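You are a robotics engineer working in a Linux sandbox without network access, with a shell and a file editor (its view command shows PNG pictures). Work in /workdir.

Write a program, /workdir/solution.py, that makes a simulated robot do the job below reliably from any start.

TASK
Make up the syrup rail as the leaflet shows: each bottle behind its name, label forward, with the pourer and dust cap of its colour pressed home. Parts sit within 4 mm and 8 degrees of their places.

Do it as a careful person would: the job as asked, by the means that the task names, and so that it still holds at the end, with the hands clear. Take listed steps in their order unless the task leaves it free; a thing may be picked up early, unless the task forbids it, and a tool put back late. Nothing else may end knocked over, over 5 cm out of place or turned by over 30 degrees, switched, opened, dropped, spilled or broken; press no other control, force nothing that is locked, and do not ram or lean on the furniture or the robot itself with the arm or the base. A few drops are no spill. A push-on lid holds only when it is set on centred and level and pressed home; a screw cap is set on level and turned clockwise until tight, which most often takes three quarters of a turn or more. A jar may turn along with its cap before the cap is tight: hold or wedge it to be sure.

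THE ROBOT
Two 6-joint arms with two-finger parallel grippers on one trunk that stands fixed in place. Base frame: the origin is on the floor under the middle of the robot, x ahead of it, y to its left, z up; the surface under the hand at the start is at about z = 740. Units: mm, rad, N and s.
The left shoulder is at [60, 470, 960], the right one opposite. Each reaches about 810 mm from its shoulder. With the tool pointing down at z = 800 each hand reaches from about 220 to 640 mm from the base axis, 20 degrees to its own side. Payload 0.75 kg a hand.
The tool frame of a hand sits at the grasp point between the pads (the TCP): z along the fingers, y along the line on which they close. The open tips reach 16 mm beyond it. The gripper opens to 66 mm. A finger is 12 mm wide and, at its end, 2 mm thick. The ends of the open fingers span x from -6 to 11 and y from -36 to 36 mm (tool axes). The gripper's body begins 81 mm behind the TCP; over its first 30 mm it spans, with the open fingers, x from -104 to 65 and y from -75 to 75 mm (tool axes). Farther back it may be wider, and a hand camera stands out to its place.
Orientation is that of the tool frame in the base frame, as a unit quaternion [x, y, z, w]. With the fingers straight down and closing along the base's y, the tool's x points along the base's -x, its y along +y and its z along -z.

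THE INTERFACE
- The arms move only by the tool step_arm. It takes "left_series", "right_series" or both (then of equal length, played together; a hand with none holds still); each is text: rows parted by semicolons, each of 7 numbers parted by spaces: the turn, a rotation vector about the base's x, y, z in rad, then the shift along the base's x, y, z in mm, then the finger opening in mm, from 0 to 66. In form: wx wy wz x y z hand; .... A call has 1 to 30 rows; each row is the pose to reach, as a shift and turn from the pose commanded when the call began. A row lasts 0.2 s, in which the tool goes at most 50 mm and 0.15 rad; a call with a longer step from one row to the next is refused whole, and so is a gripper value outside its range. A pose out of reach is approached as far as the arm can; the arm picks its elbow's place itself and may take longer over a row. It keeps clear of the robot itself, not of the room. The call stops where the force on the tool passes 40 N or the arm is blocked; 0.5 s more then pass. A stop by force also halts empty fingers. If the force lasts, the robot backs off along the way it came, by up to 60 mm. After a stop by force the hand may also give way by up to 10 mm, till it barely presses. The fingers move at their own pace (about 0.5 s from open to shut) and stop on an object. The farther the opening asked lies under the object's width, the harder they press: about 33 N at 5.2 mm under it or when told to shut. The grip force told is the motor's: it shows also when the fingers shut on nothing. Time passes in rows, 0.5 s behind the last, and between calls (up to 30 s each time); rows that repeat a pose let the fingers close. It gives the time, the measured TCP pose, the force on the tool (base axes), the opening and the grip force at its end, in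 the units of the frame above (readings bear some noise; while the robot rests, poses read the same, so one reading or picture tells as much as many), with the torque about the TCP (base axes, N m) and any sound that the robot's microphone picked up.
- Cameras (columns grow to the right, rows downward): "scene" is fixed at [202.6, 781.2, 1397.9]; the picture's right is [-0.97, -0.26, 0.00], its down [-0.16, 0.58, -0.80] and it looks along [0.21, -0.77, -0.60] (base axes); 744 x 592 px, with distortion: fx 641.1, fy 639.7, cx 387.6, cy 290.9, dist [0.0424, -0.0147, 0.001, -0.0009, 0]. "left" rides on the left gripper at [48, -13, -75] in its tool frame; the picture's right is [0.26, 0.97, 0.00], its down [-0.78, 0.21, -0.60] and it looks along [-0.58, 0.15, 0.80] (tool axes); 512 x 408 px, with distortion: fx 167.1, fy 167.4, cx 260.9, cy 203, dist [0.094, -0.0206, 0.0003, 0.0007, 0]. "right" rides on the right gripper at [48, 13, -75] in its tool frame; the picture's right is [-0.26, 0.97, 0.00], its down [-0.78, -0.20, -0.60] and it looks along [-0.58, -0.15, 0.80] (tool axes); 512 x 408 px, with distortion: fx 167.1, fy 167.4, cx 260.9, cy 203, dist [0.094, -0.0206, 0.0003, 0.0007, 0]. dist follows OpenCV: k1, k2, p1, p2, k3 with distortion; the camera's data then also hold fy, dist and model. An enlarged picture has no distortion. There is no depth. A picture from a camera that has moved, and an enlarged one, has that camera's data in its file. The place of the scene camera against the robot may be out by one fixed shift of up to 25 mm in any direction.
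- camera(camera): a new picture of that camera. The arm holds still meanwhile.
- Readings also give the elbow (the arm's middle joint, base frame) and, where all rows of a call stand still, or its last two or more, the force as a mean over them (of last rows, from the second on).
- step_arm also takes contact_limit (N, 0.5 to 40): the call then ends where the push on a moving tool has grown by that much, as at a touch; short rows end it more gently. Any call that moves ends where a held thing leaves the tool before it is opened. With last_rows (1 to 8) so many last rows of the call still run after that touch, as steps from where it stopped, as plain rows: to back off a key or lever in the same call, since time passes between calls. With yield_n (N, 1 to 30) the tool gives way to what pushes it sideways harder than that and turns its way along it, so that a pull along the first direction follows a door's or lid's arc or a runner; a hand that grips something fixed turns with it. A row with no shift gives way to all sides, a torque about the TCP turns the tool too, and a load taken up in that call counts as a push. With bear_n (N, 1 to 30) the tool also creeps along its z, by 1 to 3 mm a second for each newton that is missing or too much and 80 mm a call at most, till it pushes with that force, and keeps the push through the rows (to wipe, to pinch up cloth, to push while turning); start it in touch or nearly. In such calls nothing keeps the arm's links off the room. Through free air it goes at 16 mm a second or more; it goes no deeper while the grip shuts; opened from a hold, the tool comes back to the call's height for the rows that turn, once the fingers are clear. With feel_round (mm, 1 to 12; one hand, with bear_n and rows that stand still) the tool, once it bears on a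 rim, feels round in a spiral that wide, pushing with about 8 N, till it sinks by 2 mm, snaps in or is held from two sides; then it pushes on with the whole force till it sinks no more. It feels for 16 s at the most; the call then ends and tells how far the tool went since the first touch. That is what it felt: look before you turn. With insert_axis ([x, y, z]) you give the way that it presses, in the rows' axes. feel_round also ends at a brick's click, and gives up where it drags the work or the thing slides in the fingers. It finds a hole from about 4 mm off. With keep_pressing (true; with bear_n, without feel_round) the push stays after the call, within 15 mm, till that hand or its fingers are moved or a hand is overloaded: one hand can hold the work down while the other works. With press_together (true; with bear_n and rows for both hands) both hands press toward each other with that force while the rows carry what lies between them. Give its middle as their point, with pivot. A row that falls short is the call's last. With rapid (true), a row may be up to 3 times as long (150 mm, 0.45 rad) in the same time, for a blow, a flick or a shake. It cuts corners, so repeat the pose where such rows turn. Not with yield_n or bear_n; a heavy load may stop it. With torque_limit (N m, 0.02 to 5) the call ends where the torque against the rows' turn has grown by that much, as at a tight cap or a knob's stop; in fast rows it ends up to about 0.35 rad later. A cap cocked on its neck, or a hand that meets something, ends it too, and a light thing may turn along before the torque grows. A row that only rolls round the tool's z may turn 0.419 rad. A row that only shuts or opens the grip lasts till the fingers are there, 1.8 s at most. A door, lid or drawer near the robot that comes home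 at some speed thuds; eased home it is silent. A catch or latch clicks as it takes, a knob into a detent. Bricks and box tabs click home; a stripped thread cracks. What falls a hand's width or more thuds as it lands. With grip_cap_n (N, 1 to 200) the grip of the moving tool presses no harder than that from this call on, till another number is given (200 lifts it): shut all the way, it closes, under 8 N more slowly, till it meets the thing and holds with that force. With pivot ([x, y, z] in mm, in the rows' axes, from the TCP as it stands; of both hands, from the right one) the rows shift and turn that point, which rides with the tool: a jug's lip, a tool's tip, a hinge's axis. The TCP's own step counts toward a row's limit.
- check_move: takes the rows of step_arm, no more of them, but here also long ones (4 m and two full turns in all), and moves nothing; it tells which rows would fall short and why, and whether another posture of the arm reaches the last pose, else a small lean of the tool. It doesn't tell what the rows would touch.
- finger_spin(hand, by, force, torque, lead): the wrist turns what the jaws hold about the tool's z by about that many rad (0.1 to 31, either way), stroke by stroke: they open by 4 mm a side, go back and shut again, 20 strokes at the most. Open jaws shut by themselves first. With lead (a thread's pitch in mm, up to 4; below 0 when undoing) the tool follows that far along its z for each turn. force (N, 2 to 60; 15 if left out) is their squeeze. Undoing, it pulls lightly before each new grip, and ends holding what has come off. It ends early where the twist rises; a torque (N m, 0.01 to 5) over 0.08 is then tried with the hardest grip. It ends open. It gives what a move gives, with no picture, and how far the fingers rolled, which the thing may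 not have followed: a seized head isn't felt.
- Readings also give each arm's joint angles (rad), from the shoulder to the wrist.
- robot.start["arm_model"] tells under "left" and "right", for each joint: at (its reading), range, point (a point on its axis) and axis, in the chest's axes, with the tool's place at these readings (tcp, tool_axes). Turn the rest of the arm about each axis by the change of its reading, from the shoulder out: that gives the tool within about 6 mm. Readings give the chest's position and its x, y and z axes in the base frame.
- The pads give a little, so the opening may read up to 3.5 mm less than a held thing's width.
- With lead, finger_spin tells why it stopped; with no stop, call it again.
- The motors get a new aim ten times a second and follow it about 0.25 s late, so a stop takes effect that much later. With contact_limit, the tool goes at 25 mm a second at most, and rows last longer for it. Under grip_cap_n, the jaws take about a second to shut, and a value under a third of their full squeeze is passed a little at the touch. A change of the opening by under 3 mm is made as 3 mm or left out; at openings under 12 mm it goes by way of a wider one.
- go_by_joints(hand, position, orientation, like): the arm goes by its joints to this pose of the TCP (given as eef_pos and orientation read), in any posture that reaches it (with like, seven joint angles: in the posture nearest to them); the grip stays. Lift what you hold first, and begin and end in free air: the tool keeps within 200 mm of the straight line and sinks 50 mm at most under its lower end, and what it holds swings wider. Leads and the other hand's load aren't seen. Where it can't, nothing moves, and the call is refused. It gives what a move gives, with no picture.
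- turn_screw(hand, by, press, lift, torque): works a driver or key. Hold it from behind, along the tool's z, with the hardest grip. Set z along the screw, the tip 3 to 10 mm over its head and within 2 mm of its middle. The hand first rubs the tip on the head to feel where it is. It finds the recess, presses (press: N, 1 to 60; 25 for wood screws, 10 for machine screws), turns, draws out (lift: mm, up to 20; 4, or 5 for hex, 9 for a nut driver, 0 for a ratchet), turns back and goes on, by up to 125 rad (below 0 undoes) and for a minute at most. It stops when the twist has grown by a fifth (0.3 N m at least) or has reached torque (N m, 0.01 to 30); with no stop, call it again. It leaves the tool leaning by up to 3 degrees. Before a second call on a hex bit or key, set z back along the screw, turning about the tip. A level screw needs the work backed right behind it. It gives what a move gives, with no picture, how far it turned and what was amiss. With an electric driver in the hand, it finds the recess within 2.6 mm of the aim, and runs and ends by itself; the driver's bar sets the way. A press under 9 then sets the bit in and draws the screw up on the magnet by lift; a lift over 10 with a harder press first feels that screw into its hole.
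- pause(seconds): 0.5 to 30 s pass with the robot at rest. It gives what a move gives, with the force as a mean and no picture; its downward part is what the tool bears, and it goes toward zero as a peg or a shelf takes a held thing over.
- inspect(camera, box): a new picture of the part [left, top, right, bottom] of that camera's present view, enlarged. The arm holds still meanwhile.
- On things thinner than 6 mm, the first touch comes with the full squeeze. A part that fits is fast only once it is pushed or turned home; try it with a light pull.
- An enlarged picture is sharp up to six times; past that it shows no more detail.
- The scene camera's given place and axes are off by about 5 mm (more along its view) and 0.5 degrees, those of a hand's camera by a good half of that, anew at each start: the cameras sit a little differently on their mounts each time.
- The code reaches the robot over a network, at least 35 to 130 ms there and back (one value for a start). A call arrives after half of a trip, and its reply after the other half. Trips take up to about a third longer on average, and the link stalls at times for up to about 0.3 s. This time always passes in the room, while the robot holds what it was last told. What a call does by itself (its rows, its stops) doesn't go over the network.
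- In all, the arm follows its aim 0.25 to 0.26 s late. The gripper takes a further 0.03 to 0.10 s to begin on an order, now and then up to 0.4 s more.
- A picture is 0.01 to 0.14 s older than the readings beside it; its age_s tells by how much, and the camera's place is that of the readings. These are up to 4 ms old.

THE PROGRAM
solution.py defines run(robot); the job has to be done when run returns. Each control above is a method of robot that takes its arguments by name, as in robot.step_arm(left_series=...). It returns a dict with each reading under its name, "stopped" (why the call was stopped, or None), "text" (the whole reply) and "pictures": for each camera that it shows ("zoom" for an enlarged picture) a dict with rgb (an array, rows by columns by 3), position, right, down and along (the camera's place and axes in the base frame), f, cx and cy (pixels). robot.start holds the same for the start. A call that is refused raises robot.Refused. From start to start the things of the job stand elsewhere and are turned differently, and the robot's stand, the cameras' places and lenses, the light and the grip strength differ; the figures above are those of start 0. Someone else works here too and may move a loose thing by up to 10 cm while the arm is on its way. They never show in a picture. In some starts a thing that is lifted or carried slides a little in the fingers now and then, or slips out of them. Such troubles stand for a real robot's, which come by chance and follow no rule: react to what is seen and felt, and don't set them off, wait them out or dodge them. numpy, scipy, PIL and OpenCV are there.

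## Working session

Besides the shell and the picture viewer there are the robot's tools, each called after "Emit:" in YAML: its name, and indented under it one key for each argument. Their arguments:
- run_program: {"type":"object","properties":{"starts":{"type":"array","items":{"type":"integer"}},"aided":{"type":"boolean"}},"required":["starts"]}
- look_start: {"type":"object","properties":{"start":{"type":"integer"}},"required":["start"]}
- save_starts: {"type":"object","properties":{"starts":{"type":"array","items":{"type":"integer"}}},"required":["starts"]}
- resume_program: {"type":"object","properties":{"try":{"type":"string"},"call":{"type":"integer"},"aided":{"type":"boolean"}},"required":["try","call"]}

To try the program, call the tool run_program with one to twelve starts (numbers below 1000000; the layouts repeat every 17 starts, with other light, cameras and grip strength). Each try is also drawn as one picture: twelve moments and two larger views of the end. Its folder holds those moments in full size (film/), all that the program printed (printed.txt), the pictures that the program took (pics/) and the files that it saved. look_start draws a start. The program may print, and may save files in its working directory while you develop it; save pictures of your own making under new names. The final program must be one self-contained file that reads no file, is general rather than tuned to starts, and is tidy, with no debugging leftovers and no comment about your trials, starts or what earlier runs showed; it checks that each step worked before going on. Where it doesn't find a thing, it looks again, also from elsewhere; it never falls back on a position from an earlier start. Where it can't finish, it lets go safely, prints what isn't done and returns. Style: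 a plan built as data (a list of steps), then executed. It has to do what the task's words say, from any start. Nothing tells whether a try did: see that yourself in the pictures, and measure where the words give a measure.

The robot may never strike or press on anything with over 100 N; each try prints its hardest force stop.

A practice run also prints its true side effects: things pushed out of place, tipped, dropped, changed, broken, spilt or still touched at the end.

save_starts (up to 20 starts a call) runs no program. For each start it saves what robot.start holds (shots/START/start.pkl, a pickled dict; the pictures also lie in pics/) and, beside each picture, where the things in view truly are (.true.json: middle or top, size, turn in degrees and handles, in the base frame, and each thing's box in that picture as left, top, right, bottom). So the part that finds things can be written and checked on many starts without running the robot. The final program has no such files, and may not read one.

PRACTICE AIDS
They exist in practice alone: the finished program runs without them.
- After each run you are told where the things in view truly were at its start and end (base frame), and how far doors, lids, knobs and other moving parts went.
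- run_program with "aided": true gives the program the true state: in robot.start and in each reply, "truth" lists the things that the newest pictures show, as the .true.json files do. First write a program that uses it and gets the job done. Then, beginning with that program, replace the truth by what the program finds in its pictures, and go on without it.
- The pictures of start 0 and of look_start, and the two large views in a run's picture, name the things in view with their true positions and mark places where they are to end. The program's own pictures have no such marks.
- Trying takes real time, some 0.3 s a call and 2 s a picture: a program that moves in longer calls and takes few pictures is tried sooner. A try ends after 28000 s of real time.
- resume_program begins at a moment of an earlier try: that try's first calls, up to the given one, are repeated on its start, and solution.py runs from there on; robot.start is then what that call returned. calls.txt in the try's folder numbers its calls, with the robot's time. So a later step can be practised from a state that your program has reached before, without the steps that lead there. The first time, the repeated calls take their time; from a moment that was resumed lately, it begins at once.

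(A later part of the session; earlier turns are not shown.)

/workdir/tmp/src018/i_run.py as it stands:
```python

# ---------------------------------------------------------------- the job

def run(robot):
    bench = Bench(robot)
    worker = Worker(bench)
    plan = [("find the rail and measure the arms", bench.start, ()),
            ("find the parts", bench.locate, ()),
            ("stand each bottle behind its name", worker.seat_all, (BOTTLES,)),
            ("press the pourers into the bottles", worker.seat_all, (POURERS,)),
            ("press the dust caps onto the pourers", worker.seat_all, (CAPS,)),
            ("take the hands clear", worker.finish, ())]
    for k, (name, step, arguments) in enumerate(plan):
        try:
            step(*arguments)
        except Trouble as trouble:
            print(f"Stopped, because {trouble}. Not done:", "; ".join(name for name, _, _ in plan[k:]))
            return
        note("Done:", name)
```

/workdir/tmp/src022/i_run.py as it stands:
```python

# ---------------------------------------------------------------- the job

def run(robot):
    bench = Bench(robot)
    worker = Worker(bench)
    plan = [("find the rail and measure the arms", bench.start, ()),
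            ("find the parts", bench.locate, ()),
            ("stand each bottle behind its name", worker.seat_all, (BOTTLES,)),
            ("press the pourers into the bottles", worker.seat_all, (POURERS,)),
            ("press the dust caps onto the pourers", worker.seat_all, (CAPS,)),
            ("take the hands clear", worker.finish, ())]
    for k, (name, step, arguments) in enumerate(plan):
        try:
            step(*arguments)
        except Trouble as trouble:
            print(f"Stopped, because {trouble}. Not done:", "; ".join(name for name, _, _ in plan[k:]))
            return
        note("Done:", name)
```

```bash
cd /workdir; cat src/g_bench.py
```

```text
# ---------------------------------------------------------------- the bench

PARK = (300, 500, 1080, 0.0, 0.1)
LOOKOUTS = [(410, 110, 1040, -0.2, 0.0), (470, 330, 1040, -1.2, 0.0), (540, 470, 1040, -1.9, 0.0),
            (540, 370, 1040, 0.1, 0.0), (450, 140, 1040, 1.3, 0.0), (310, 250, 1040, 0.0, 0.0)]
LOOKOUT_SHIFTS = [(0, 0, 0, 0, 0), (-40, 60, -20, 0.5, 0.2), (30, -40, -10, -0.4, 0.25)]
RAIL_VIEWS = [(-40, 110, 985, -0.6, 0.4), (-60, 0, 975, -0.3, 0.75), (-110, 40, 1000, -1.2, 0.5),
              (-150, 60, 975, -0.1, 1.0), (-90, 200, 1000, -1.5, 0.35)]
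UNSEEN = ((200, -800, 700), (1100, 800, 890))
HEADINGS = np.arange(24) * np.pi / 12


def posture(hand, x, y, z, yaw, tilt, about=(0, 0)):
    """Joint angles for a pose given for the left hand, mirrored for the right."""
    k = -SIDE[hand]
    return solve(hand, frame([about[0] + x, about[1] + k * y, z], tool_axes(k * yaw, tilt)))


class Bench:
    """What is known of the things on the table, and the arms that look at them."""

    def __init__(self, robot):
        self.arms = {hand: Arm(robot, hand) for hand in HANDS}
        self.rail, self.block = Thing("rail", RAIL), Thing("pourer block", BLOCK)
        self.leaflet = Thing("leaflet", LEAFLET)
        self.top, self.zones, self.views, self.parts, self.active = None, [], [], [], None
        facing = turn(2, -np.pi / 2)
        self.holes = {BOTTLES: [Place(frame(hole - UP * RAIL.depth, facing), self.rail, RAIL.depth, RAIL.depth) for hole in RAIL.holes],
                      POURERS: [Place(frame(hole - UP * BLOCK.depth), self.block, BLOCK.depth, 19.5) for hole in BLOCK.holes],
                      CAPS: []}
        for colour, well in zip(SYRUPS, self.holes[BOTTLES]):
            bottle = Part(BOTTLES, colour, Place(well.local, self.rail, well.sink, well.sunk))
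            pourer = Part(POURERS, colour, Place(frame(UP * 120), bottle, 20, 19.5))
            self.parts += [bottle, pourer, Part(CAPS, colour, Place(frame(UP * 40), pourer, 28))]

    def things(self, *but):
        return [thing for thing in [self.rail, self.block, self.leaflet] + self.parts
                if thing.pose is not None and thing not in but]

    def missing(self, kind):
        return [part for part in self.parts if part.kind is kind and not part.sure]

    def space(self, hand, *but):
        unseen = not self.rail.sure or any(part not in but for part in self.missing(BOTTLES))
        return Space(hand, self.things(*but), self.zones + [UNSEEN] * unseen)

    # ---- going about

    def travel(self, arm, goal):
        """Takes an arm to a posture by a clear way, with the other arm parked; an open bottle goes slowly."""
        self.park(self.arms[HANDS[arm.hand == "left"]])
        part, self.active = arm.part, arm
        bottle = part is not None and part.kind is BOTTLES
        upright = arm.held[:3, 2] if bottle and part.upright else None
        arm.follow(self.space(arm.hand, part).route(arm.joints, goal, arm.balls, upright), 14 if bottle else 32)

    def park(self, arm):
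        goal = posture(arm.hand, *PARK)
        if np.abs(arm.joints - goal).max() > 0.15:
            arm.follow(self.space(arm.hand).route(arm.joints, goal, arm.balls))

    def free(self, arm, q, margin=15):
        return usable(q) and self.space(arm.hand, arm.part).room(q[None], arm.balls)[0] > margin

    def face(self, point, side=None, reach=150, but=()):
        """Brings a hand to where its camera sees a point freely, if need be from one side; gives its arm."""
        tools = backed(frame(point, tool_axes(HEADINGS[:, None], [0, 0.3, 0.6, 0.9])).reshape(-1, 4, 4), reach)
        best = (np.inf, None, None)
        for hand, arm in self.arms.items():
            q = solve(hand, tools)
            q = q[usable(q, 0.05)]
            if not len(q):
                continue
            sights = (forward(hand, q) @ arm.mount)[:, :3, 3] - point
            rays = point + UP * 10 + sights[:, None] * np.linspace(0.15, 0.9, 12)[:, None]
            blocked = np.maximum(18 - Space(hand, self.things(*but), []).distance(rays).min(1), 0)
            costs = (np.abs(q - arm.joints).max(1) + 0.2 * blocked + 1.5 * (np.abs(arm.joints - posture(hand, *PARK)).max() < 0.15)
                     + 4 * np.abs(unit(sights)[:, 2] - (0.85 if side is None else 0.7)))
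            if side is not None:
                costs += 5 * np.abs(wrap(heading(sights) - side))
            costs[self.space(hand).room(q, hand_balls(hand, 66)) < 22] = np.inf
            if costs.min() < best[0]:
                best = (costs.min(), arm, q[costs.argmin()])
        _, arm, q = best
        if arm is not None:
            arm.opening = 66
            self.travel(arm, q)
        return arm

    def tour(self, shift):
        views = []
        for hand, arm in self.arms.items():
            arm.opening = 66
            for lookout in LOOKOUTS:
                q = posture(hand, *np.add(lookout, shift))
                if self.free(arm, q):
                    self.travel(arm, q)
                    views.append(arm.look())
        return views

    # ---- the first look

    def start(self):
        """Looks over the table with both hands and measures how the arms and cameras are off."""
        shots = []
        for arm in self.arms.values():
            self.park(arm)
        for hand, arm in self.arms.items():
            mounts = []
            for shift in LOOKOUT_SHIFTS:
                for k, lookout in enumerate(LOOKOUTS):
                    arm.opening = 34 + 7 * (k % 3)
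                    self.travel(arm, posture(hand, *np.add(lookout, shift)))
                    if not mounts:
                        arm.balance()
                    mounts.append(arm.find_fingers())
                    arm.grip(66)
                    shots.append((arm, arm.reading, arm.look()))
                    if self.rail.pose is None:
                        self.rail.pose = find_holder([shots[-1][2]], RAIL, (), 0.8)
                if self.rail.pose is not None:
                    break
            else:
                raise Trouble("the rail was not found")
            arm.mount[:3, 3] = np.median([pose[:3, 3] for _, pose in sorted(mounts, key=lambda m: -m[0])[:4]], 0)
            arm.opening = 20
            for lookout in RAIL_VIEWS:
                q = posture(hand, *lookout, about=self.rail.pose[:2, 3])
                if self.free(arm, q):
                    self.travel(arm, q)
                    shots.append((arm, arm.reading, arm.look()))
        self.calibrate(shots)
        self.views = [view for _, _, view in shots]
        self.top = find_top(self.views, self.rail.pose)
        self.leaflet.pose = find_leaflet(self.views, self.rail.pose)
        self.rail.sure = self.leaflet.sure = True
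        (front, right, _), (_, left, _) = FIELD[self.top > 0].min(0), FIELD[self.top > 0].max(0)
        self.zones = [((front + 520, -1200, 700), (1400, 1200, 1600)), ((0, left + 40, 700), (1400, 1200, 900)),
                      ((0, -1200, 700), (1400, right - 40, 900))]

    def calibrate(self, shots):
        sightings = []
        for arm, reading, view in shots:
            view.pose = forward(arm.hand, reading) @ arm.mount
            fit = Fit(view, RAIL, self.rail.pose, (40, 0.1), search=50)
            if fit.match > 0.75 and fit.seen > 0.3:
                sightings.append(sighting(arm.hand, reading, fit))
        self.rail.pose, errors = calibrate(self.arms, sightings, self.rail.pose)
        for hand, arm in self.arms.items():
            arm.offsets = errors[hand][:6]
            arm.mount = frame(0 * UP, rot(errors[hand][6:])) @ arm.mount
        for arm, reading, view in shots:
            view.pose = forward(arm.hand, reading + arm.offsets) @ arm.mount

    # ---- finding what is missing

    def lost(self):
        return [thing for thing in [self.rail, self.block] + self.parts if not thing.sure and thing.searches < 2]

    def locate(self):
        """Finds every thing that is not surely placed: near where it was, then from more and more lookouts."""
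        for part in self.lost():
            if isinstance(part, Part) and part.pose is not None:
                self.look_again(part)
        for shift in [None] + LOOKOUT_SHIFTS:
            if not self.lost():
                return
            views, self.views = self.views or (self.look_around(self.lost()) if shift is None else self.tour(shift)), []
            if views:
                self.find_holders(views)
                self.find_bottles(views)
                for colour, point in self.colours_by_side(views):
                    self.identify([part for part in self.missing(POURERS) + self.missing(CAPS) if part.colour == colour],
                                  point + UP * 15, 150)
        for thing in self.lost():
            thing.searches += 1

    def look_again(self, part):
        """Looks for a lost part in the hole or on the part over which it was last seen."""
        for place in self.rests(part, part.pose[:3, 3]):
            probe = Thing("", part.shape, place.pose)
            arm = place.base is not None and not part.sure and self.face(probe.middle, None, 110 + part.shape.length / 2, [part])
            if arm:
                view = arm.look(probe.envelope(20))
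                before = [other for other in self.known() if isinstance(other, Part) and other is not place.base
                          and norm(other.middle - view.eye) < norm(probe.middle - view.eye)]
                fit = Fit(view, part.shape, place.pose, (5, 0.02), part.colour, 10, view.hidden(before), place.sunk)
                note("again", part.name, round(fit.match, 2), fit=fit)
                if fit.match > 0.65 and fit.seen > 0.4:
                    part.rest(place, fit.pose)
                    part.doubt = np.pi

    def look_around(self, lost):
        views = []
        for thing in [thing for thing in lost if thing.pose is not None][:3]:
            for side in (2.0, np.pi, -2.0):
                arm = self.face(np.r_[thing.middle[:2], TABLE + 40], side, 230, lost)
                views += [arm.look()] if arm else []
        return views

    def known(self, *but):
        return [thing for thing in self.things(*but) if thing.sure]

    def find_holders(self, views):
        for holder, least in ((self.rail, 0.7), (self.block, 0.6)):
            load = [part for part in self.parts if self.carrier(part) is holder]
            pose = None if holder.sure else find_holder(views, holder.shape, self.known(*load), least)
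            if pose is not None:
                for part in load:
                    part.pose = pose @ inverse(holder.pose) @ part.pose
                holder.pose, holder.sure = pose, True

    def carrier(self, part):
        base = part.place and part.place.base
        return self.carrier(base) if isinstance(base, Part) else base

    def stack(self, part):
        """The part and those that sit on it."""
        above = [other for other in self.parts if other.place is not None and other.place.base is part]
        return [part] + [thing for other in above for thing in self.stack(other)]

    def vacant(self, kind, part=None):
        """The holes of the rail or the block that hold no other part."""
        return [place for place in self.holes[kind] if place.base.sure and all(
            norm(other.pose[:3, 3] - place.pose[:3, 3]) > 20 for other in self.known(part) if isinstance(other, Part))]

    def rests(self, part, point):
        """The ways in which a part may be resting near a point."""
        places = [place for place in self.vacant(part.kind, part) if norm(place.pose[:2, 3] - point[:2]) < 25]
        if part.kind is not BOTTLES and part.home.base.seated and norm(part.home.pose[:2, 3] - point[:2]) < 25:
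            places.append(part.home)
        yaws = np.r_[HEADINGS, HEADINGS + np.pi / 24] if part.kind is BOTTLES else HEADINGS
        return places or [part.kind.standing(point)] + [part.kind.lying(point, yaw) for yaw in yaws]

    def find_bottles(self, views):
        if not self.missing(BOTTLES):
            return
        known, found = self.known(), []
        guesses = [Thing("", BOTTLE, self.rests(self.missing(BOTTLES)[0], point)[0].pose)
                   for point in bottle_guesses(views, known, self.top)]
        for guess in guesses:
            others = [thing for thing in guesses + known if thing is not guess and thing.shape is BOTTLE]
            fits = [Fit(view, BOTTLE, guess.pose, (10, 10, 2, 0.01, 0.01, 0.01), search=14, blind=view.hidden(others))
                    for view in views if norm(view.eye - guess.middle) < 650]
            fits = [fit for fit in fits if fit.match > 0.75 and fit.seen > 0.4]
            if len(fits) >= 2 + (len(views) > 8):
                guess.pose = frame(np.r_[agreed(fits)[:2], guess.pose[2, 3]])
                found.append((guess, fits))
        found.sort(key=lambda entry: -max(read_label(entry[1], colour)[0] for colour in HUES))
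        for k, (guess, fits) in enumerate(found):
            self.name_bottle(guess, fits, [other for other, _ in found[k + 1:]])
        for part in self.missing(BOTTLES):
            for point in peaks(blurred(from_above(views, 25, darkness, self.known(), self.top)[0], 14), 0.5, 90)[:2]:
                if not part.sure and on_field(self.top, point) > 30:
                    self.identify([part], point + UP * 25, 260)

    def name_bottle(self, guess, fits, others):
        """Tells a bottle by its label, from further sides where none shows; the last one needs no label."""
        for side in (0, 0.9, -0.9, None):
            wanted = self.missing(BOTTLES)
            if not wanted:
                return
            (amount, yaw, doubt), part = max(((read_label(fits, part.colour), part) for part in wanted), key=lambda entry: entry[0])
            if amount > 3 or (len(wanted) == 1 and not others):
                pose = guess.pose @ frame(0 * UP, turn(2, yaw))
                part.rest(self.rests(part, pose[:3, 3])[0], pose)
                part.doubt = doubt
                return
            arm = side is not None and self.face(guess.middle, yaw + side, 200)
            if arm:
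                view = arm.look(guess.envelope(20))
                fit = Fit(view, BOTTLE, guess.pose, (6, 6, 2, 0.01, 0.01, 0.01), search=10)
                fits = fits + [fit] * (fit.match > 0.5)

    def colours_by_side(self, views):
        """Pairs of a colour that is missing and the spots where it shows, from right to left."""
        spots = []
        for colour in {part.colour for part in self.missing(POURERS) + self.missing(CAPS)}:
            without = [thing for thing in self.known(self.block) if thing.shape in (RAIL, BOTTLE, LEAFLET) or thing.colour == colour]
            layers = from_above(views, (10, 28), lambda rgb: tinted(rgb, colour), without, self.top)
            points = peaks(np.maximum(*(blurred(layer, 5) for layer in layers)), 0.12, 40)[:4]
            spots += [(rank > 1, point[1], colour, point) for rank, point in enumerate(points)]
        return [spot[2:] for spot in sorted(spots, key=lambda spot: spot[:2])]

    def identify(self, parts, point, reach):
        """Takes a close look at a point, and places that of the parts which shows there."""
        arm = parts and self.face(point, reach=reach, but=parts + [self.block])
        if not arm:
            return
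        view = arm.look(point + np.array(list(itertools.product((-0.25, 0.25), repeat=3))) * reach)
        blind = view.hidden([thing for thing in self.known(self.block, self.leaflet)
                             if thing.shape in (RAIL, BOTTLE) or thing.colour == parts[0].colour])
        (score, place, pose), part = max(((recognise(view, part, self.rests(part, point), blind), part) for part in parts),
                                         key=lambda entry: entry[0][0])
        note("identify", part.name, round(score, 2), view=view, shapes=[(part.shape, pose)] if place else [])
        if score > 0.5:
            part.rest(place, pose)
            part.doubt = np.pi

    def glance(self, arm):
        """Checks in a wide picture that the loose things in view still stand where they stood."""
        view = arm.look()
        moved = [thing for thing in self.known(self.leaflet)
                 if view.faces(thing.middle) and norm(thing.middle - view.eye) < 450 and self.gone(view, thing)]
        for thing in moved:
            note("gone", thing.name, view=view, shapes=[(thing.shape, thing.pose)])
            thing.sure = False
        if moved:
            raise Trouble("this is not where it was: " + ", ".join(thing.name for thing in moved))

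    def gone(self, view, thing):
        """Whether a picture shows that a thing that rested on the table has left its spot."""
        if isinstance(thing, Part) and thing.place.base is not None:
            return False
        distance = norm(thing.middle - view.eye) + 30 if isinstance(thing, Part) else np.inf
        blind = view.hidden([part for part in self.things(thing)
                             if isinstance(part, Part) and norm(part.middle - view.eye) < distance], 5)
        if thing.shape not in (POURER, CAP):
            fit = Fit(view, thing.shape, thing.pose, (5, 0.01), search=7, blind=blind)
            return fit.seen > 0.5 and (fit.match < 0.45 or norm(fit.pose[:2, 3] - thing.pose[:2, 3]) > 15)
        around = view.paint(thing.shape, thing.pose, TINT, int(1 + 6 * view.scale(thing.middle)))
        area = view.paint(thing.shape, thing.pose, TINT).sum()
        in_sight = view.at(~blind, view.pixels(thing.envelope(8))).all() and area > 30
        return in_sight and (tinted(view.rgb, thing.colour) & around).sum() < 0.2 * area
```

```bash
cd /workdir; cat src/h_work.py src/i_run.py
```

```text
# ---------------------------------------------------------------- handling parts

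NUDGES = ((0, 0), (0, 0), (2.5, 0), (-2.5, 0), (0, 2.5), (0, -2.5))
ASIDES = ((35, 0), (40, 25), (75, 0), (115, 0))
PUSHES = np.arange(8.0, 36, 3)


class Worker:
    """Takes parts to their places, one hold at a time."""

    def __init__(self, bench):
        self.bench, self.last = bench, None

    def stops(self, part):
        """Where a part may be set down on its way, with the cost of each place."""
        bench, kind = self.bench, part.kind
        spots = FIELD[::3, ::3][bench.top[::3, ::3] > 18 + kind.shape.r.max()] + UP * TABLE
        spots = spots[norm(spots[:, :2]) < 720]
        space = bench.space("left", part)
        room = np.min([space.distance(spots + UP * z) for z in (10, kind.shape.length)], 0) - kind.shape.r.max()
        ends = np.array([part.pose[:2, 3], part.home.pose[:2, 3]])
        tolls = (norm(spots[:, None, :2] - ends).sum(1) - norm(ends[0] - ends[1])) / 250 + np.maximum(50 - room, 0) / 25
        tolls += np.maximum(70 - on_field(bench.top, spots), 0) / 25
        order = []
        for k in np.argsort(tolls):
            if room[k] > 16 and len(order) < 80 and (norm(spots[order] - spots[k]) > 34).all():
                order.append(k)
        stops = [(place, 1.0) for place in bench.vacant(kind, part)]
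        if kind is not POURERS:
            stops += [(kind.standing(spots[k]), tolls[k]) for k in order]
        if kind is POURERS or not part.upright:
            lying = [(kind.lying(spots[k], yaw), 2 + tolls[k]) for n, k in enumerate(order) for yaw in HEADINGS[n % 3::3]]
            axes = apply(np.array([place.pose for place, _ in lying]), np.outer([0, 0.25, 0.5, 0.75, 1], UP * kind.shape.length))
            spare = np.minimum(space.distance(axes), on_field(bench.top, axes) - 10).min(1) - kind.shape.r.max()
            roomy = np.flatnonzero(spare > 20)
            stops += [lying[k] for k in roomy[::len(roomy) // 160 + 1]]
        return stops

    def itinerary(self, part, direct=False):
        touched = self.bench.stack(part) + [part.home.base] * (part.kind is POURERS)
        spaces = {hand: self.bench.space(hand, *touched) for hand in HANDS}
        return Itinerary(part, spaces, [] if direct or self.nearly_home(part) else self.stops(part))

    @staticmethod
    def nearly_home(part):
        return part.place is part.home and (part.kind is not BOTTLES or abs(part.twist) < 0.5)

    def choose(self, parts):
        """The itinerary of the part to take next; wells that both arms reach stay free to the last."""
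        ways = []
        for part in sorted(parts, key=lambda part: -abs(part.home.pose[1, 3]) if part.kind is BOTTLES else self.itinerary(part, True).cost):
            ways.append(self.itinerary(part))
            if ways[-1].cost < 13:
                break
        return min(ways, key=lambda way: way.cost)

    # ---- measuring from near by

    def blind(self, view, thing, pose, without=()):
        """Where parts that stand before a thing, and those in without, hide it."""
        distance = norm(apply(pose, thing.shape.middle) - view.eye)
        before = [other for other in self.bench.things(thing, *without) if isinstance(other, Part) and (
            not isinstance(thing, Part)
            or (other is not thing.home.base and other.home.base is not thing and norm(other.middle - view.eye) < distance))]
        return view.hidden(before + list(without), 1.5)

    def measure(self, view, thing, spread, search, without=()):
        """Fits a thing that is at rest, with a wider search if the narrow one does not find it well."""
        blind, fits = self.blind(view, thing, thing.pose, without), []
        sunk = thing.place.sunk if isinstance(thing, Part) else -np.inf
        for reach in (search, 1.5 * search + 5):
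            fits.append(Fit(view, thing.shape, thing.pose, spread, thing.colour, reach, blind, sunk))
            if fits[0].match > 0.75:
                break
        return max(fits, key=lambda fit: fit.match + 0.05 * (fit is fits[0]))

    def resting(self, arm, part, search):
        """Measures anew a part that stands or lies."""
        view = arm.look(part.envelope(4 + search))
        spread = (6, 6, 3, 0.015, 0.015, 0.001 if part.upright else 0.15)
        fit = self.measure(view, part, spread, search, self.bench.stack(part)[1:])
        note("rest", part.name, round(fit.match, 2), round(fit.seen, 2), (fit.pose[:3, 3] - part.pose[:3, 3]).round(1), fit=fit)
        if fit.match < 0.6 or fit.seen < 0.25:
            part.sure = False
            raise Trouble(f"the {part.name} is not where it was")
        part.pose = fit.pose
        self.label(part, fit)

    def label(self, part, fit):
        """Turns a bottle's pose to its label, where this picture tells that better than the earlier ones."""
        if part.kind is BOTTLES and part.upright:
            amount, yaw, doubt = read_label([fit], part.colour)
            note("label", round(amount), np.degrees([wrap(yaw - heading(part.pose[:3, 0])), doubt, part.doubt]).round(1))
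            if amount > 3 and doubt < max(part.doubt, 0.04):
                part.pose = frame(part.pose[:3, 3], swing(UP, part.pose[:3, 2]) @ turn(2, yaw))
                part.doubt = doubt

    def in_hand(self, arm, grip):
        """Measures how a part lies in the fingers, also where it has slid down in them."""
        part, tool = arm.part, arm.tool
        if arm.gap < grip.width - 6:
            raise Trouble(f"the {part.name} is no longer held")
        part.pose = tool @ arm.held
        view = arm.look(np.vstack([part.envelope(8), part.envelope(4) - UP * 14]))
        blind, fits = self.blind(view, part, part.pose), []
        for slid in (0, 5, 10, 15, 20, 25):
            fits.append(Fit(view, part.shape, shifted(part.pose, -UP * slid), (2.5, 1, 2.5, 0.02, 0.15, 0.02),
                            part.colour, 4, blind, axes=tool[:3, :3]))
            if fits[-1].match > 0.75:
                break
        fit = max(fits, key=lambda fit: fit.match + 0.05 * (fit is fits[0]))
        note("held", part.name, round(fit.match, 2), round(fit.seen, 2), apply(inverse(tool) @ fit.pose, UP * grip.height).round(1), np.degrees(rotvec((inverse(part.pose) @ fit.pose)[:3, :3])).round(1), "SLID" * (fit is not fits[0]), fit=fit)
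        if fit.match > 0.45:
            part.pose = fit.pose
            self.label(part, fit)
            arm.held = inverse(tool) @ part.pose

    def doubt_from(self, arm, tool, place):
        """By how many mm a picture from this pose, taken past the held part, would leave a place in doubt."""
        part, base, mouth = arm.part, place.base, apply(place.pose, UP * place.sink)
        view, part.pose = arm.view(arm.wide, tool), tool @ arm.held
        points, pixels, normals, looks = view.trace(base.shape, base.pose)
        shown = view.at(~self.blind(view, base, base.pose, [part]), pixels)
        shown &= norm(points - mouth) < (50 if isinstance(base, Part) else 130)
        slopes = view.slopes(points, normals, mouth) * (shown * np.where(np.isin(looks, (BRASS, SHINY)), 0.2, 0.5))[:, None]
        prior = np.diag(np.array([5, 5, 2.5, 0.015, 0.015, 0.015]) ** -2)
        return np.sqrt(np.linalg.inv(slopes.T @ slopes + prior)[:2, :2].trace())

    def vantages(self, arm, place, hover):
        """Two postures at or near hover from which a place is best measured."""
        options = []
        for aside in np.vstack([0 * UP] + [ring(8) * radius - UP * lower for radius, lower in ASIDES]):
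            q = solve(arm.hand, shifted(hover, aside))
            if self.bench.free(arm, q, 10 if aside.any() else 0):
                options.append((self.doubt_from(arm, shifted(hover, aside), place) + norm(aside) / 200, aside, q))
        options.sort(key=lambda option: option[0])
        options[1:] = [option for option in options[1:] if norm(option[1] - options[0][1]) > 30]
        note("vantage", *[f"{cost:.1f} {aside.round()}" for cost, aside, _ in options[:2]], "hover", [round(o[0], 1) for o in options if not o[1].any()])
        return [q for _, _, q in options[:2]]

    def target(self, arm, place, search):
        """Measures the rail, block, bottle or pourer that the held part is to go into; gives the pose in it."""
        part, base = arm.part, place.base
        part.pose = arm.tool @ arm.held
        if isinstance(base, Part):
            corners = np.array(list(itertools.product((-24, 24), (-24, 24), (-50, 12))))
            view = arm.look(apply(base.pose, UP * base.shape.length) + corners)
            fit = self.measure(view, base, (4, 4, 2, 0.01, 0.01, 0.001), search, [part])
        else:
            points = apply(base.pose, base.shape.outline(UP * 1e3)[:, :3])
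            view = arm.look(points[norm(points - place.pose[:3, 3]) < 130])
            fit = self.measure(view, base, (5, 5, 2.5, 0.015, 0.015, 0.015), search, [part])
        note("target", base.name, round(fit.match, 2), round(fit.seen, 2), (place.on(fit.pose)[:3, 3] - place.pose[:3, 3]).round(1), fit=fit)
        if fit.seen < 0.06:
            return place.pose
        if fit.match < 0.55:
            base.sure = False
            raise Trouble(f"the {base.name} is not where it was")
        if isinstance(base, Part):
            base.pose = fit.pose
        return place.on(fit.pose)

    # ---- one hold

    def take(self, arm, part, way):
        """Comes up to a part, looking as it goes, and closes on it."""
        bench, hand = self.bench, arm.hand
        standoff = backed(part.pose @ inverse(way.held), STANDOFF)
        rise = UP * max(940 - standoff[2, 3], 30)
        arm.opening = way.grip.opening
        for overlook in (shifted(standoff, rise), backed(shifted(standoff, rise / 2), 70), backed(standoff, 70), standoff):
            if overlook is standoff or bench.free(arm, solve(hand, overlook)):
                bench.travel(arm, solve(hand, overlook))
                break
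        bench.glance(arm)
        bench.travel(arm, solve(hand, standoff))
        tool = part.pose @ inverse(way.held)
        for search, back, within in ((12, 22, None), (4, 0, 1.0)):
            self.resting(arm, part, search)
            tool = placing(part.pose, way.held, tool, False)
            arm.move(backed(tool, back), within)
        arm.part, arm.held, arm.sounds = part, inverse(arm.tool) @ part.pose, ""
        gap = arm.grip(0)
        note("grip", part.name, hand, way.grip.pitch, gap, (arm.tool[:3, 3] - tool[:3, 3]).round(1))
        if abs(gap - way.grip.width + 1.4) > 3:
            self.let_go(arm, way.grip.opening)
            part.sure = False
            raise Trouble(f"the {part.name} was missed")

    def carry(self, arm, way):
        """Lifts the held part and sets it down at the best place that this hold reaches; gives that place."""
        part, failed = arm.part, []
        arm.load = part.kind.weight
        arm.move(shifted(arm.tool, UP * (part.place.sink + LIFT)))
        while len(failed) < 4:
            self.in_hand(arm, way.grip)
            stop = way.next_stop(arm.held, failed)
            if stop is None:
                break
            place, pose = stop
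            note("stop", "home" if place is part.home else place.base.name if place.base else "table", pose[:3, 3].round(), pose[2, 2].round())
            try:
                self.bring(arm, way.grip, place, pose)
                return place
            except Trouble as trouble:
                if arm.gap < way.grip.width - 6:
                    raise
                print(f"Trying another place, because {trouble}.")
                note("TROUBLE", trouble)
                failed.append(place)
                arm.move(shifted(arm.tool, UP * 15))
        raise Trouble(f"no place was found for the {part.name}")

    def bring(self, arm, grip, place, pose):
        """Takes the held part over a place and lets it down into it."""
        bench, part, on_part = self.bench, arm.part, isinstance(place.base, Part)
        clear, spin, tool = UP * (place.sink + LIFT), inverse(place.pose) @ pose, pose @ inverse(arm.held)
        vantages = [] if place.base is None else self.vantages(arm, place, shifted(tool, clear))
        for nudge in NUDGES:
            if vantages:
                bench.travel(arm, vantages.pop(0))
                self.in_hand(arm, grip)
                pose = self.target(arm, place, 8) @ spin
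                tool = pose @ inverse(arm.held)
            if norm(arm.tool[:3, 3] - tool[:3, 3] - clear) > 12:
                bench.travel(arm, solve(arm.hand, shifted(tool, clear)))
            if on_part:
                arm.move(shifted(tool, UP * (place.sink + 7)), 2)
            self.in_hand(arm, grip)
            if on_part:
                pose = self.target(arm, place, 3)
            tool = placing(pose, arm.held, tool, place is part.home and part.kind is BOTTLES)
            tool = shifted(tool, turn(2, heading(tool[:3, 1]) + np.pi / 2) @ np.r_[nudge, 0])
            arm.move(shifted(tool, UP * (place.sink + (3 if on_part else 5))), 0.7 if place.sink else 2)
            if self.enter(arm, place, tool):
                if on_part:
                    self.press(arm, tool)
                return
            arm.move(shifted(tool, clear), free=False)
        raise Trouble(f"the {part.name} does not go into its place")

    def enter(self, arm, place, tool):
        """Lowers a held part, first by a little to feel that it enters."""
        if place.sink:
            arm.move(shifted(tool, UP * (place.sink - 7)), pace=4, free=False)
            if arm.tool[2, 3] - tool[2, 3] > place.sink - 4:
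                arm.bear(shifted(tool, UP * (place.sink - 5)), (3, 5, 5, 5))
            note("enter", (arm.tool[:3, 3] - tool[:3, 3] - UP * place.sink).round(1), arm.force)
            if arm.tool[2, 3] - tool[2, 3] > place.sink - 3.5:
                return False
        arm.move(shifted(tool, -UP * (0 if isinstance(place.base, Part) else 3)), pace=5, free=False)
        note("down", (arm.tool[:3, 3] - tool[:3, 3]).round(1), arm.force)
        return True

    def press(self, arm, tool):
        """Pushes the held part down with a growing force until it snaps home, and eases off again."""
        for force in PUSHES:
            if "snap" in arm.sounds or arm.stopped or norm(arm.force) > 36:
                break
            arm.bear(shifted(tool, UP * (arm.tool[2, 3] - tool[2, 3] - 0.5)), force + np.array([-2, 0, 0]))
            note("press", round(force), (arm.tool[:3, 3] - tool[:3, 3]).round(1), arm.force, arm.sounds)
        if not arm.stopped:
            arm.bear(arm.tool, force * np.array([0.5, 0.2, 0]))

    def untwist(self, arm):
        """Turns a held bottle in its well till its label faces forward."""
        pose = arm.tool @ arm.held
        turned = frame(pose[:3, 3], turn(2, -arm.part.twist) @ pose[:3, :3])
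        arm.move(turned @ inverse(arm.held), 1.5, pace=5, free=False)

    def let_go(self, arm, opening):
        arm.part, arm.load, tool = None, 0.0, arm.tool
        arm.grip(opening)
        arm.move(backed(tool, STANDOFF), free=False)

    def stands(self, bottle):
        """Looks, from in front if need be, whether a bottle stands in its well with its label forward."""
        bench = self.bench
        for side in np.array([0.6, -0.6, 0.9, -0.9]) * np.sign(bottle.pose[1, 3]):
            arm = bottle.doubt > 0.05 and bench.face(bottle.middle, heading(bottle.pose[:3, 0]) + side, 170,
                                                     bench.stack(bottle) + [bench.rail])
            if arm:
                self.resting(arm, bottle, 8)
        miss = norm(bottle.pose[:3, 3] - bottle.home.pose[:3, 3])
        note("stands", bottle.name, round(miss, 1), round(np.degrees(bottle.twist), 1), round(np.degrees(bottle.doubt), 1))
        return miss < 9 and abs(bottle.twist) < 0.07 and bottle.doubt < 0.1

    def sits(self, arm, part):
        """Looks whether a pourer or cap that has snapped in sits as low as it should."""
        home, base = part.home, part.home.base
        view = arm.look(np.vstack([part.envelope(6), apply(base.pose, ring(8) * 27 + UP * (base.shape.length - 50))]))
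        under = self.measure(view, base, (4, 4, 2, 0.01, 0.01, 0.001), 5, self.bench.stack(part))
        pose = home.on(under.pose)
        fit = Fit(view, part.shape, pose, (0.5, 0.5, 5, 0.01, 0.01, 0.001), part.colour, 5,
                  view.hidden(self.bench.stack(part)[1:], 1), home.sunk)
        note("sits", part.name, round(under.match, 2), round(fit.match, 2), (fit.pose[:3, 3] - pose[:3, 3]).round(1), part.snapped, fit=fit, fits=[under])
        if fit.match < 0.35:
            self.resting(arm, part, 14)
            return False
        part.pose = fit.pose
        return fit.pose[2, 3] - pose[2, 3] < (4 if part.snapped else 1 if part.tries > 3 else -np.inf)

    def leg(self, part, way):
        """Takes a part, sets it right at its home or moves it on, lets go and looks how it stands."""
        arm, place = self.bench.arms[way.hand], part.home
        self.take(arm, part, way)
        if not self.nearly_home(part):
            part.snapped = False
            place = self.carry(arm, way)
        elif part.kind is BOTTLES:
            self.untwist(arm)
        else:
            self.press(arm, arm.tool)
        part.rest(place, arm.tool @ arm.held)
        part.snapped |= "snap" in arm.sounds
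        part.doubt += 0.05
        self.let_go(arm, way.grip.opening)
        if place is part.home and part.kind is not BOTTLES:
            part.seated = self.sits(arm, part)
        else:
            self.resting(arm, part, 8)
            part.seated = place is part.home and self.stands(part)

    def recover(self):
        """After a trouble: lowers what a hand still holds till it touches, opens the hand and draws it back."""
        for arm in self.bench.arms.values():
            part = arm.part
            if part is not None:
                part.pose, part.sure = arm.tool @ arm.held, False
                with contextlib.suppress(Trouble):
                    if arm.grip(0) > 8:
                        drop = TABLE - 4 - part.envelope(0)[:, 2].min()
                        arm.move(shifted(arm.tool, UP * drop), pace=5, free=False, contact_limit=8)
                with contextlib.suppress(Trouble):
                    self.let_go(arm, min(max(arm.gap, 26) + 16, 66))

    # ---- the steps of the plan

    def seat_all(self, kind):
        """Seats the five parts of a kind, the easiest first; one that is set down on its way goes on next."""
        parts = [part for part in self.bench.parts if part.kind is kind]
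        while not all(part.seated for part in parts):
            self.bench.locate()
            waiting = [part for part in parts if part.sure and not part.seated and part.tries < 14]
            if not waiting:
                raise Trouble(f"a {kind.name} could not be found or seated")
            way = self.choose([self.last] if self.last in waiting else waiting)
            way.part.tries += 1
            note("LEG", way.part.name, way.hand, way.grip.pitch, round(way.cost, 1))
            self.last = way.part if np.isfinite(way.cost) else None
            if self.last is not None:
                self.leg(way.part, way)

    def review(self):
        """Looks once more at each bottle with what sits on it, and sets right what has not stayed so."""
        bench = self.bench
        bench.locate()
        for bottle in [part for part in bench.parts if part.kind is BOTTLES]:
            bottle.doubt, bottle.seated = np.pi, False
            bottle.seated = self.stands(bottle)
            for part in bench.stack(bottle)[1:]:
                part.seated = False
                part.seated = self.sits(bench.active, part)
        for kind in (BOTTLES, POURERS, CAPS):
            self.seat_all(kind)

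    def clear(self):
        for arm in self.bench.arms.values():
            self.bench.park(arm)

# ---------------------------------------------------------------- the job

PATIENCE = 16


def attempt(worker, step, arguments):
    """Does a step of the plan, and takes it up again after each trouble; tells whether it got done."""
    for _ in range(PATIENCE):
        try:
            step(*arguments)
            return True
        except Trouble as trouble:
            print(f"Trouble: {trouble}.")
            note("TROUBLE", trouble)
            worker.recover()
    return False


def run(robot):
    bench = Bench(robot)
    worker = Worker(bench)
    plan = [("find the rail and measure the arms", bench.start, ()),
            ("stand each bottle behind its name", worker.seat_all, (BOTTLES,)),
            ("press the pourers into the bottles", worker.seat_all, (POURERS,)),
            ("press the dust caps onto the pourers", worker.seat_all, (CAPS,)),
            ("look the rail over", worker.review, ()),
            ("take the hands clear", worker.clear, ())]
    for k, (name, step, arguments) in enumerate(plan):
        if not attempt(worker, step, arguments):
            attempt(worker, worker.clear, ())
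            print("Not done:", "; ".join(name for name, _, _ in plan[k:-1]))
            print("Not in place:", ", ".join(part.name for part in bench.parts if not part.seated))
            return
        print("Done:", name)
```

```bash
cd /workdir; cat dev/note.py dev/drop.py dev/verdict.py dev/lg dev/pics.py dev/u.py; cat tmp/ed1.py
```

```text
import pickle, time as _time, os, traceback
np.set_printoptions(suppress=True,linewidth=190,precision=1)
class D: H=[]; t=0; n=0; T={}; log=None; keep=[]; moves=[]; replies=[]; survey=None; t0=_time.time()
def note(*a,view=None,shapes=(),fit=None,fits=()):
    tag=''
    if fit is not None: view=fit.view; fits=[fit,*fits]
    if view is not None:
        D.n+=1; tag=f'#{D.n}'; im=np.clip(view.rgb*215,0,255).astype(np.uint8)
        bl=~fits[0].open if fits else view.blind; edge=cv2.morphologyEx(np.uint8(bl),cv2.MORPH_GRADIENT,np.ones((2,2),np.uint8))>0; raw=im.copy(); im[edge]=(255,0,255)
        for s in shapes:
            for p in view.trace(*s)[1]:
                if np.abs(p).max()<5000: cv2.circle(im,tuple((p*8).astype(int)),5,(0,200,255),-1,cv2.LINE_AA,3)
        for f in fits:
            if hasattr(f,'last'):
                _,px,n,lk,m,t=f.last
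                for p,mm,tt in zip(px,m,t): cv2.circle(im,tuple((p*8).astype(int)),6,(0,255,0) if tt>.25 and abs(mm)<f.slack else (255,0,0),-1,cv2.LINE_AA,3)
        im=np.ascontiguousarray(im[::-1,::-1])
        for c,w in(((0,0,0),3),((255,255,0),1)): cv2.putText(im,tag+' '+' '.join(map(str,a))[:48],(4,16),0,.55,c,w)
        cv2.imwrite(f'n{D.n:03d}.jpg',im[:,:,::-1],[1,85])
        D.keep.append(dict(n=D.n,a=[str(x) for x in a],jpg=cv2.imencode('.jpg',raw,[1,96])[1],view={k:v for k,v in view.__dict__.items() if k not in('rgb','blind','stacks')},blind=np.packbits(bl),
            fits=[dict(shape=[k for k in('BOTTLE','POURER','CAP','RAIL','BLOCK') if globals()[k] is f.shape][0],guess=f.guess,pose=f.pose,sunk=f.sunk,prior=f.prior) for f in fits]))
    print(f'{D.t:.0f}',*a,tag,file=D.log,flush=True)
_follow=Arm.follow; _send=Arm.send
def send(self,commands,**o):
    r=_send(self,commands,**o); self.cmds=np.array(commands); return r
def follow(self,path,pace=32.0,free=True,ease=False,**o):
    a=self.reading.copy(); aim=self.aim.copy(); P=np.vstack([a,np.asarray(path)-self.offsets])
    _follow(self,path,pace,free,ease,**o)
    D.moves.append(dict(t=D.t,hand=self.hand,start=a,aim0=aim,prev=P[-2],goal=P[-1],cmd=self.cmds[-2],rest=self.cmds[-1],aim=self.aim.copy(),got=self.reading.copy(),load=self.load,free=free,pace=pace,part=self.part and self.part.name,force=self.force))
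Arm.follow=follow; Arm.send=send
_start=Bench.start
def start(self):
    _start(self)
    D.survey=dict(rail=self.rail.pose,leaflet=self.leaflet.pose,offsets={h:a.offsets for h,a in self.arms.items()},mounts={h:a.mount for h,a in self.arms.items()},
      views=[dict({k:x for k,x in v.__dict__.items() if k not in('rgb','blind','stacks')},jpg=cv2.imencode('.jpg',np.clip(v.rgb*215,0,255).astype(np.uint8),[1,97])[1],blind=np.packbits(v.blind)) for v in self.views])
    note('leaflet',self.leaflet.pose[:2,3].round(),np.degrees(heading(self.leaflet.pose[:3,0])).round(),'rail',self.rail.pose[:2,3].round())
Bench.start=start
_enter=Worker.enter
def enter(self,arm,place,tool):
    if D.T and place.base is not None:
        arm.look(); p=D.T.get(arm.part.name); b=D.T.get({'rail':'bottle rail'}.get(place.base.name,place.base.name))
        if p and b:
            c=np.array(b['centre'],float)
            if place.base is self.bench.rail: c=c+level(np.radians(b['yaw']))*place.local[0,3]
            note('TRUE',(np.array(p['centre'])-c)[:2].round(1),'arm',(apply(arm.tool,arm.held[:3,3])-apply(tool,arm.held[:3,3]))[:2].round(1))
    return _enter(self,arm,place,tool)
Worker.enter=enter
_run=run; _print=print
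KNOWN=('time','left_','right_','chest','truth','stopped','text','pictures','stops so far')
def run(robot):
    D.log=open('log.txt','w')
    class R:
        def __getattr__(s,n):
            f=getattr(robot,n)
            if n in('start','Refused'): return f
            def g(**k):
                r=f(**k); D.t=r.get('time',D.t); D.replies.append((n,{a:b for a,b in r.items() if a not in('pictures','truth','text')}))
                for x in r.get('truth') or []:
                    o=D.T.get(x['name']); D.T[x['name']]=x
                    if o is None or o['centre']!=x['centre'] or o.get('yaw')!=x.get('yaw'): D.H.append((D.t,x['name'],x['centre'],x.get('yaw')))
                extra=r.get('heard') or ''
                if extra or r.get('stopped'): note('REPLY',(r['stopped'] or '')[:90],extra)
                return r
            return g
    try: _run(R())
    except Exception: note(traceback.format_exc()); print(traceback.format_exc()[-600:])
    R().camera(camera='scene'); note('END real',round(_time.time()-D.t0),'cpu',round(_time.process_time()))
    pickle.dump((D.T,D.keep,D.moves,D.replies,{a:b for a,b in robot.start.items() if a!='pictures'},D.survey,D.H),open('keep.pkl','wb'))

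# practice only: lets parts fall on purpose
class J: plan=None; legs={}; calls=0; rng=None
_leg=Worker.leg; _in_hand=Worker.in_hand
def leg(self,part,way):
    if J.plan is None:
        J.rng=np.random.default_rng(int(abs(self.bench.arms['left'].offsets).sum()*1e7))
        J.plan={BOTTLES:(J.rng.integers(1,6),0),POURERS:(J.rng.integers(1,5),J.rng.choice([0,0,0,1])),CAPS:(J.rng.integers(1,5),J.rng.choice([0,0,0,1]))}
    J.legs[part.kind]=J.legs.get(part.kind,0)+1; J.calls=0
    return _leg(self,part,way)
def in_hand(self,arm,grip):
    kind=arm.part.kind
    if kind in J.plan and J.legs[kind]>=J.plan[kind][0] and J.calls==J.plan[kind][1] and grip.width!=50:
        k=J.plan.pop(kind)[1]; t=arm.tool; r=J.rng
        if k==0:
            yaw=heading(t[:3,2])+r.normal(0,0.9)
            with contextlib.suppress(Trouble): arm.move(frame(t[:3,3]+UP*r.uniform(5,30),swing(UP,unit(UP+level(yaw)*(.45 if kind is BOTTLES else .15)))@t[:3,:3]))
        arm.grip(66); arm.move(shifted(arm.tool,UP*40)); arm.grip(0)
        note('DROP',arm.part.name,k); arm.look()
        x=D.T.get(arm.part.name); note('FELL',x and (x['centre'],x['tilt']))
        raise Trouble('dropped')
    J.calls+=1
    return _in_hand(self,arm,grip)
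Worker.leg=leg; Worker.in_hand=in_hand
import sys,glob,pickle,re,os,numpy as np
N=dict(green='mint',yellow='honey',red='berry',purple='violet',blue='orgeat')
for d in sorted(glob.glob(f'/workdir/runs/{sys.argv[1]}_start*'),key=lambda d:int(d.split('start')[1])):
    out=[d.split('/')[-1]]
    if os.path.exists(d+'/keep.pkl'):
        T=pickle.load(open(d+'/keep.pkl','rb'))[0]
        if T:
            r=T['bottle rail']; a=np.radians(r['yaw']); e=np.array([np.cos(a),np.sin(a),0]); ys=[]; bad=[]
            for k,(c,n) in enumerate(N.items()):
                p=np.array(r['centre'])+e*74*(k-2)
                for name,z in((n+' bottle',820),(c+' pourer',904),(c+' dust cap',926)):
                    m=np.linalg.norm(np.array(T[name]['centre'])-[p[0],p[1],z])
                    if m>2.5: bad.append(f'{name}:{m:.0f}')
                ys.append(round((T[n+' bottle']['yaw']-r['yaw']+180)%360-180))
            out+=['yaw',ys,'BAD' if bad else 'ok',*bad[:3]]
    L=open(d+'/log.txt').read()
    ent=[float(x) for x in re.findall(r' enter \[ *\S+ +\S+ +(\S+) *\]',L)]
    out+=['snaps',len(re.findall("REPLY.*snap",L)),'legs',L.count(' LEG '),'enterfail',sum(x>-3.5 for x in ent),'slid',L.count('SLID'),'gone',L.count(' gone '),'trouble',L.count('TROUBLE'),re.findall(r'(\d+) END real (\d+)',L)]
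    print(*out)
#!/bin/bash
# lg RUN PATTERN [grep args]
r=$1; shift
grep -v "REPLY  {" /workdir/runs/$r/log.txt | sed -E 's/ bottle/B/; s/ dust cap/C/; s/ pourer/P/; s/ +/ /g; s/\[ /[/g; s/ \]/]/g' | grep -E "$@" | cut -c1-110
import sys; sys.path.insert(0,'/workdir/dev')
from view import *
import glob
a=[]; d=None
for x in sys.argv[1:]:
    if '_' in x: d=x
    else: a.append(cv2.imread(f'/workdir/runs/{d}/n{int(x):03d}.jpg')[:,:,::-1])
grid(a,min(4,len(a)),(480,383))
import sys,json,pickle,glob,time
sys.path.insert(0,'/workdir/dev')
for f in sorted(glob.glob('/workdir/src/*.py')): exec(compile(open(f).read(),f,'exec'))
from view import grid
np.set_printoptions(suppress=True,linewidth=190,precision=2)
def lastlog(k=-1): return pickle.load(open(sorted(glob.glob('/workdir/runs/*/log.pkl'))[k],'rb'))
def draw(view,fits=(),z=1,txt=None):
    im=np.clip(view.rgb*215,0,255).astype(np.uint8); im[view.blind]=im[view.blind]//2+np.uint8([40,0,40]); im=cv2.resize(im,None,fx=z,fy=z,interpolation=cv2.INTER_CUBIC)
    for f in fits:
        if isinstance(f,tuple):
            for p in view.trace(*f)[1]:
                if np.abs(p).max()<5000: cv2.circle(im,tuple(((p+.5)*z*8-4).astype(int)),4,(0,200,255),-1,cv2.LINE_AA,3)
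        elif hasattr(f,'last'):
            _,px,n,lk,m,t=f.last
            for p,mm,tt in zip(px,m,t): cv2.circle(im,tuple(((p+.5)*z*8-4).astype(int)),6,(0,255,0) if tt>.25 and abs(mm)<f.slack else (255,0,0),-1,cv2.LINE_AA,3)
    if txt:
        for c,w in(((0,0,0),3),((255,255,0),1)): cv2.putText(im,txt,(4,16),0,.55,c,w)
    return im
def mkview(l):
    b=np.percentile((l['pic']['rgb'][::4,::4]/l['cast']).min(2),90); v=View(l['pic'],l['pose'],l['cast']*max(b,130))
    v.blind=v.paint(Fingers(l['gap']),l['tool'],grow=int(3+v.focal[0]/150)); return v
def show(L,n=4,size=(448,357),blind=False):
    a=[]
    for l in L:
        im=np.ascontiguousarray((draw(mkview(l)) if blind else l['pic']['rgb'])[::-1,::-1])
        for c,w in(((0,0,0),3),((255,255,0),1)): cv2.putText(im,l['name']+' f%d'%l['pic']['f'],(4,16),0,.55,c,w)
        a.append(im)
    grid(a,n,size)
def survey(f):
    V,rail,T,C=pickle.load(open(f,'rb')); out=[]
    for d in V:
        v=View.__new__(View); v.__dict__=dict(d,rgb=d['rgb'].astype(np.float32),stacks={}); out.append(v)
    r=T['bottle rail']; W=rail@inverse(frame(np.r_[r['centre'][:2],772],turn(2,np.radians(r['yaw']))))
    for t in T.values(): t['c']=apply(W,t['centre']); t['y']=np.radians(t['yaw'])+heading(W[:3,0])
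    return out,rail,T
def kept(run):
    T,K=pickle.load(open(glob.glob(f'/workdir/runs/{run}/keep.pkl')[0],'rb'))[:2]; return T,{k['n']:k for k in K}
def kview(k):
    v=View.__new__(View); v.__dict__=dict(k['view'],stacks={}); v.rgb=cv2.imdecode(k['jpg'],1).astype(np.float32)/215
    v.blind=np.unpackbits(k['blind'])[:v.rgb.shape[0]*v.rgb.shape[1]].reshape(v.rgb.shape[:2])>0; return v
def colour_of(k):
    s=' '.join(k['a'])
    for c,n in SYRUPS.items():
        if c in s or n in s: return c
def refit(k,search,i=0,guess=None,colour=None):
    f=k['fits'][i]; v=kview(k); w,U=np.linalg.eigh(f['prior'][:3,:3]); sp=1/np.sqrt(np.diag(f['prior']))
    return Fit(v,globals()[f['shape']],f['guess'] if guess is None else guess,sp,colour or colour_of(k),search,False,f['sunk'])
def flip(im): return np.ascontiguousarray(im[::-1,::-1])
def sv(run):
    import os
    d=f'/workdir/runs/{run}'
    if os.path.exists(d+'/survey.pkl'): V,rail,T=survey(d+'/survey.pkl'); return V,rail
    s=pickle.load(open(d+'/sv.pkl','rb')) if os.path.exists(d+'/sv.pkl') else pickle.load(open(d+'/keep.pkl','rb'))[5]
    return [kview(dict(view={k:x for k,x in v.items() if k not in('jpg','blind')},jpg=v['jpg'],blind=v['blind'])) for v in s['views']],s['rail']
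import re
def sub(f,a,b,n=1):
    s=open('src/'+f).read(); assert s.count(a)>=1,(f,a); assert n==0 or s.count(a)==n,(f,a,s.count(a)); open('src/'+f,'w').write(s.replace(a,b))
def cut(f,a,b,new):
    s=open('src/'+f).read(); i=s.index(a); j=s.index(b,i) if b else len(s); open('src/'+f,'w').write(s[:i]+new+s[j:])
```

```bash
cd /workdir; cat > final.sh <<'E'
#!/bin/bash
cd /workdir; cat src/[a-z]_*.py | grep -vE '^\s*note\(|#dev$' > solution.py; python3 -c "import solution"; grep -nE 'note|#dev' solution.py; wc -l solution.py
E
chmod +x final.sh; ./final.sh; cp -r src tmp/src026
```

```text
1934 solution.py
```

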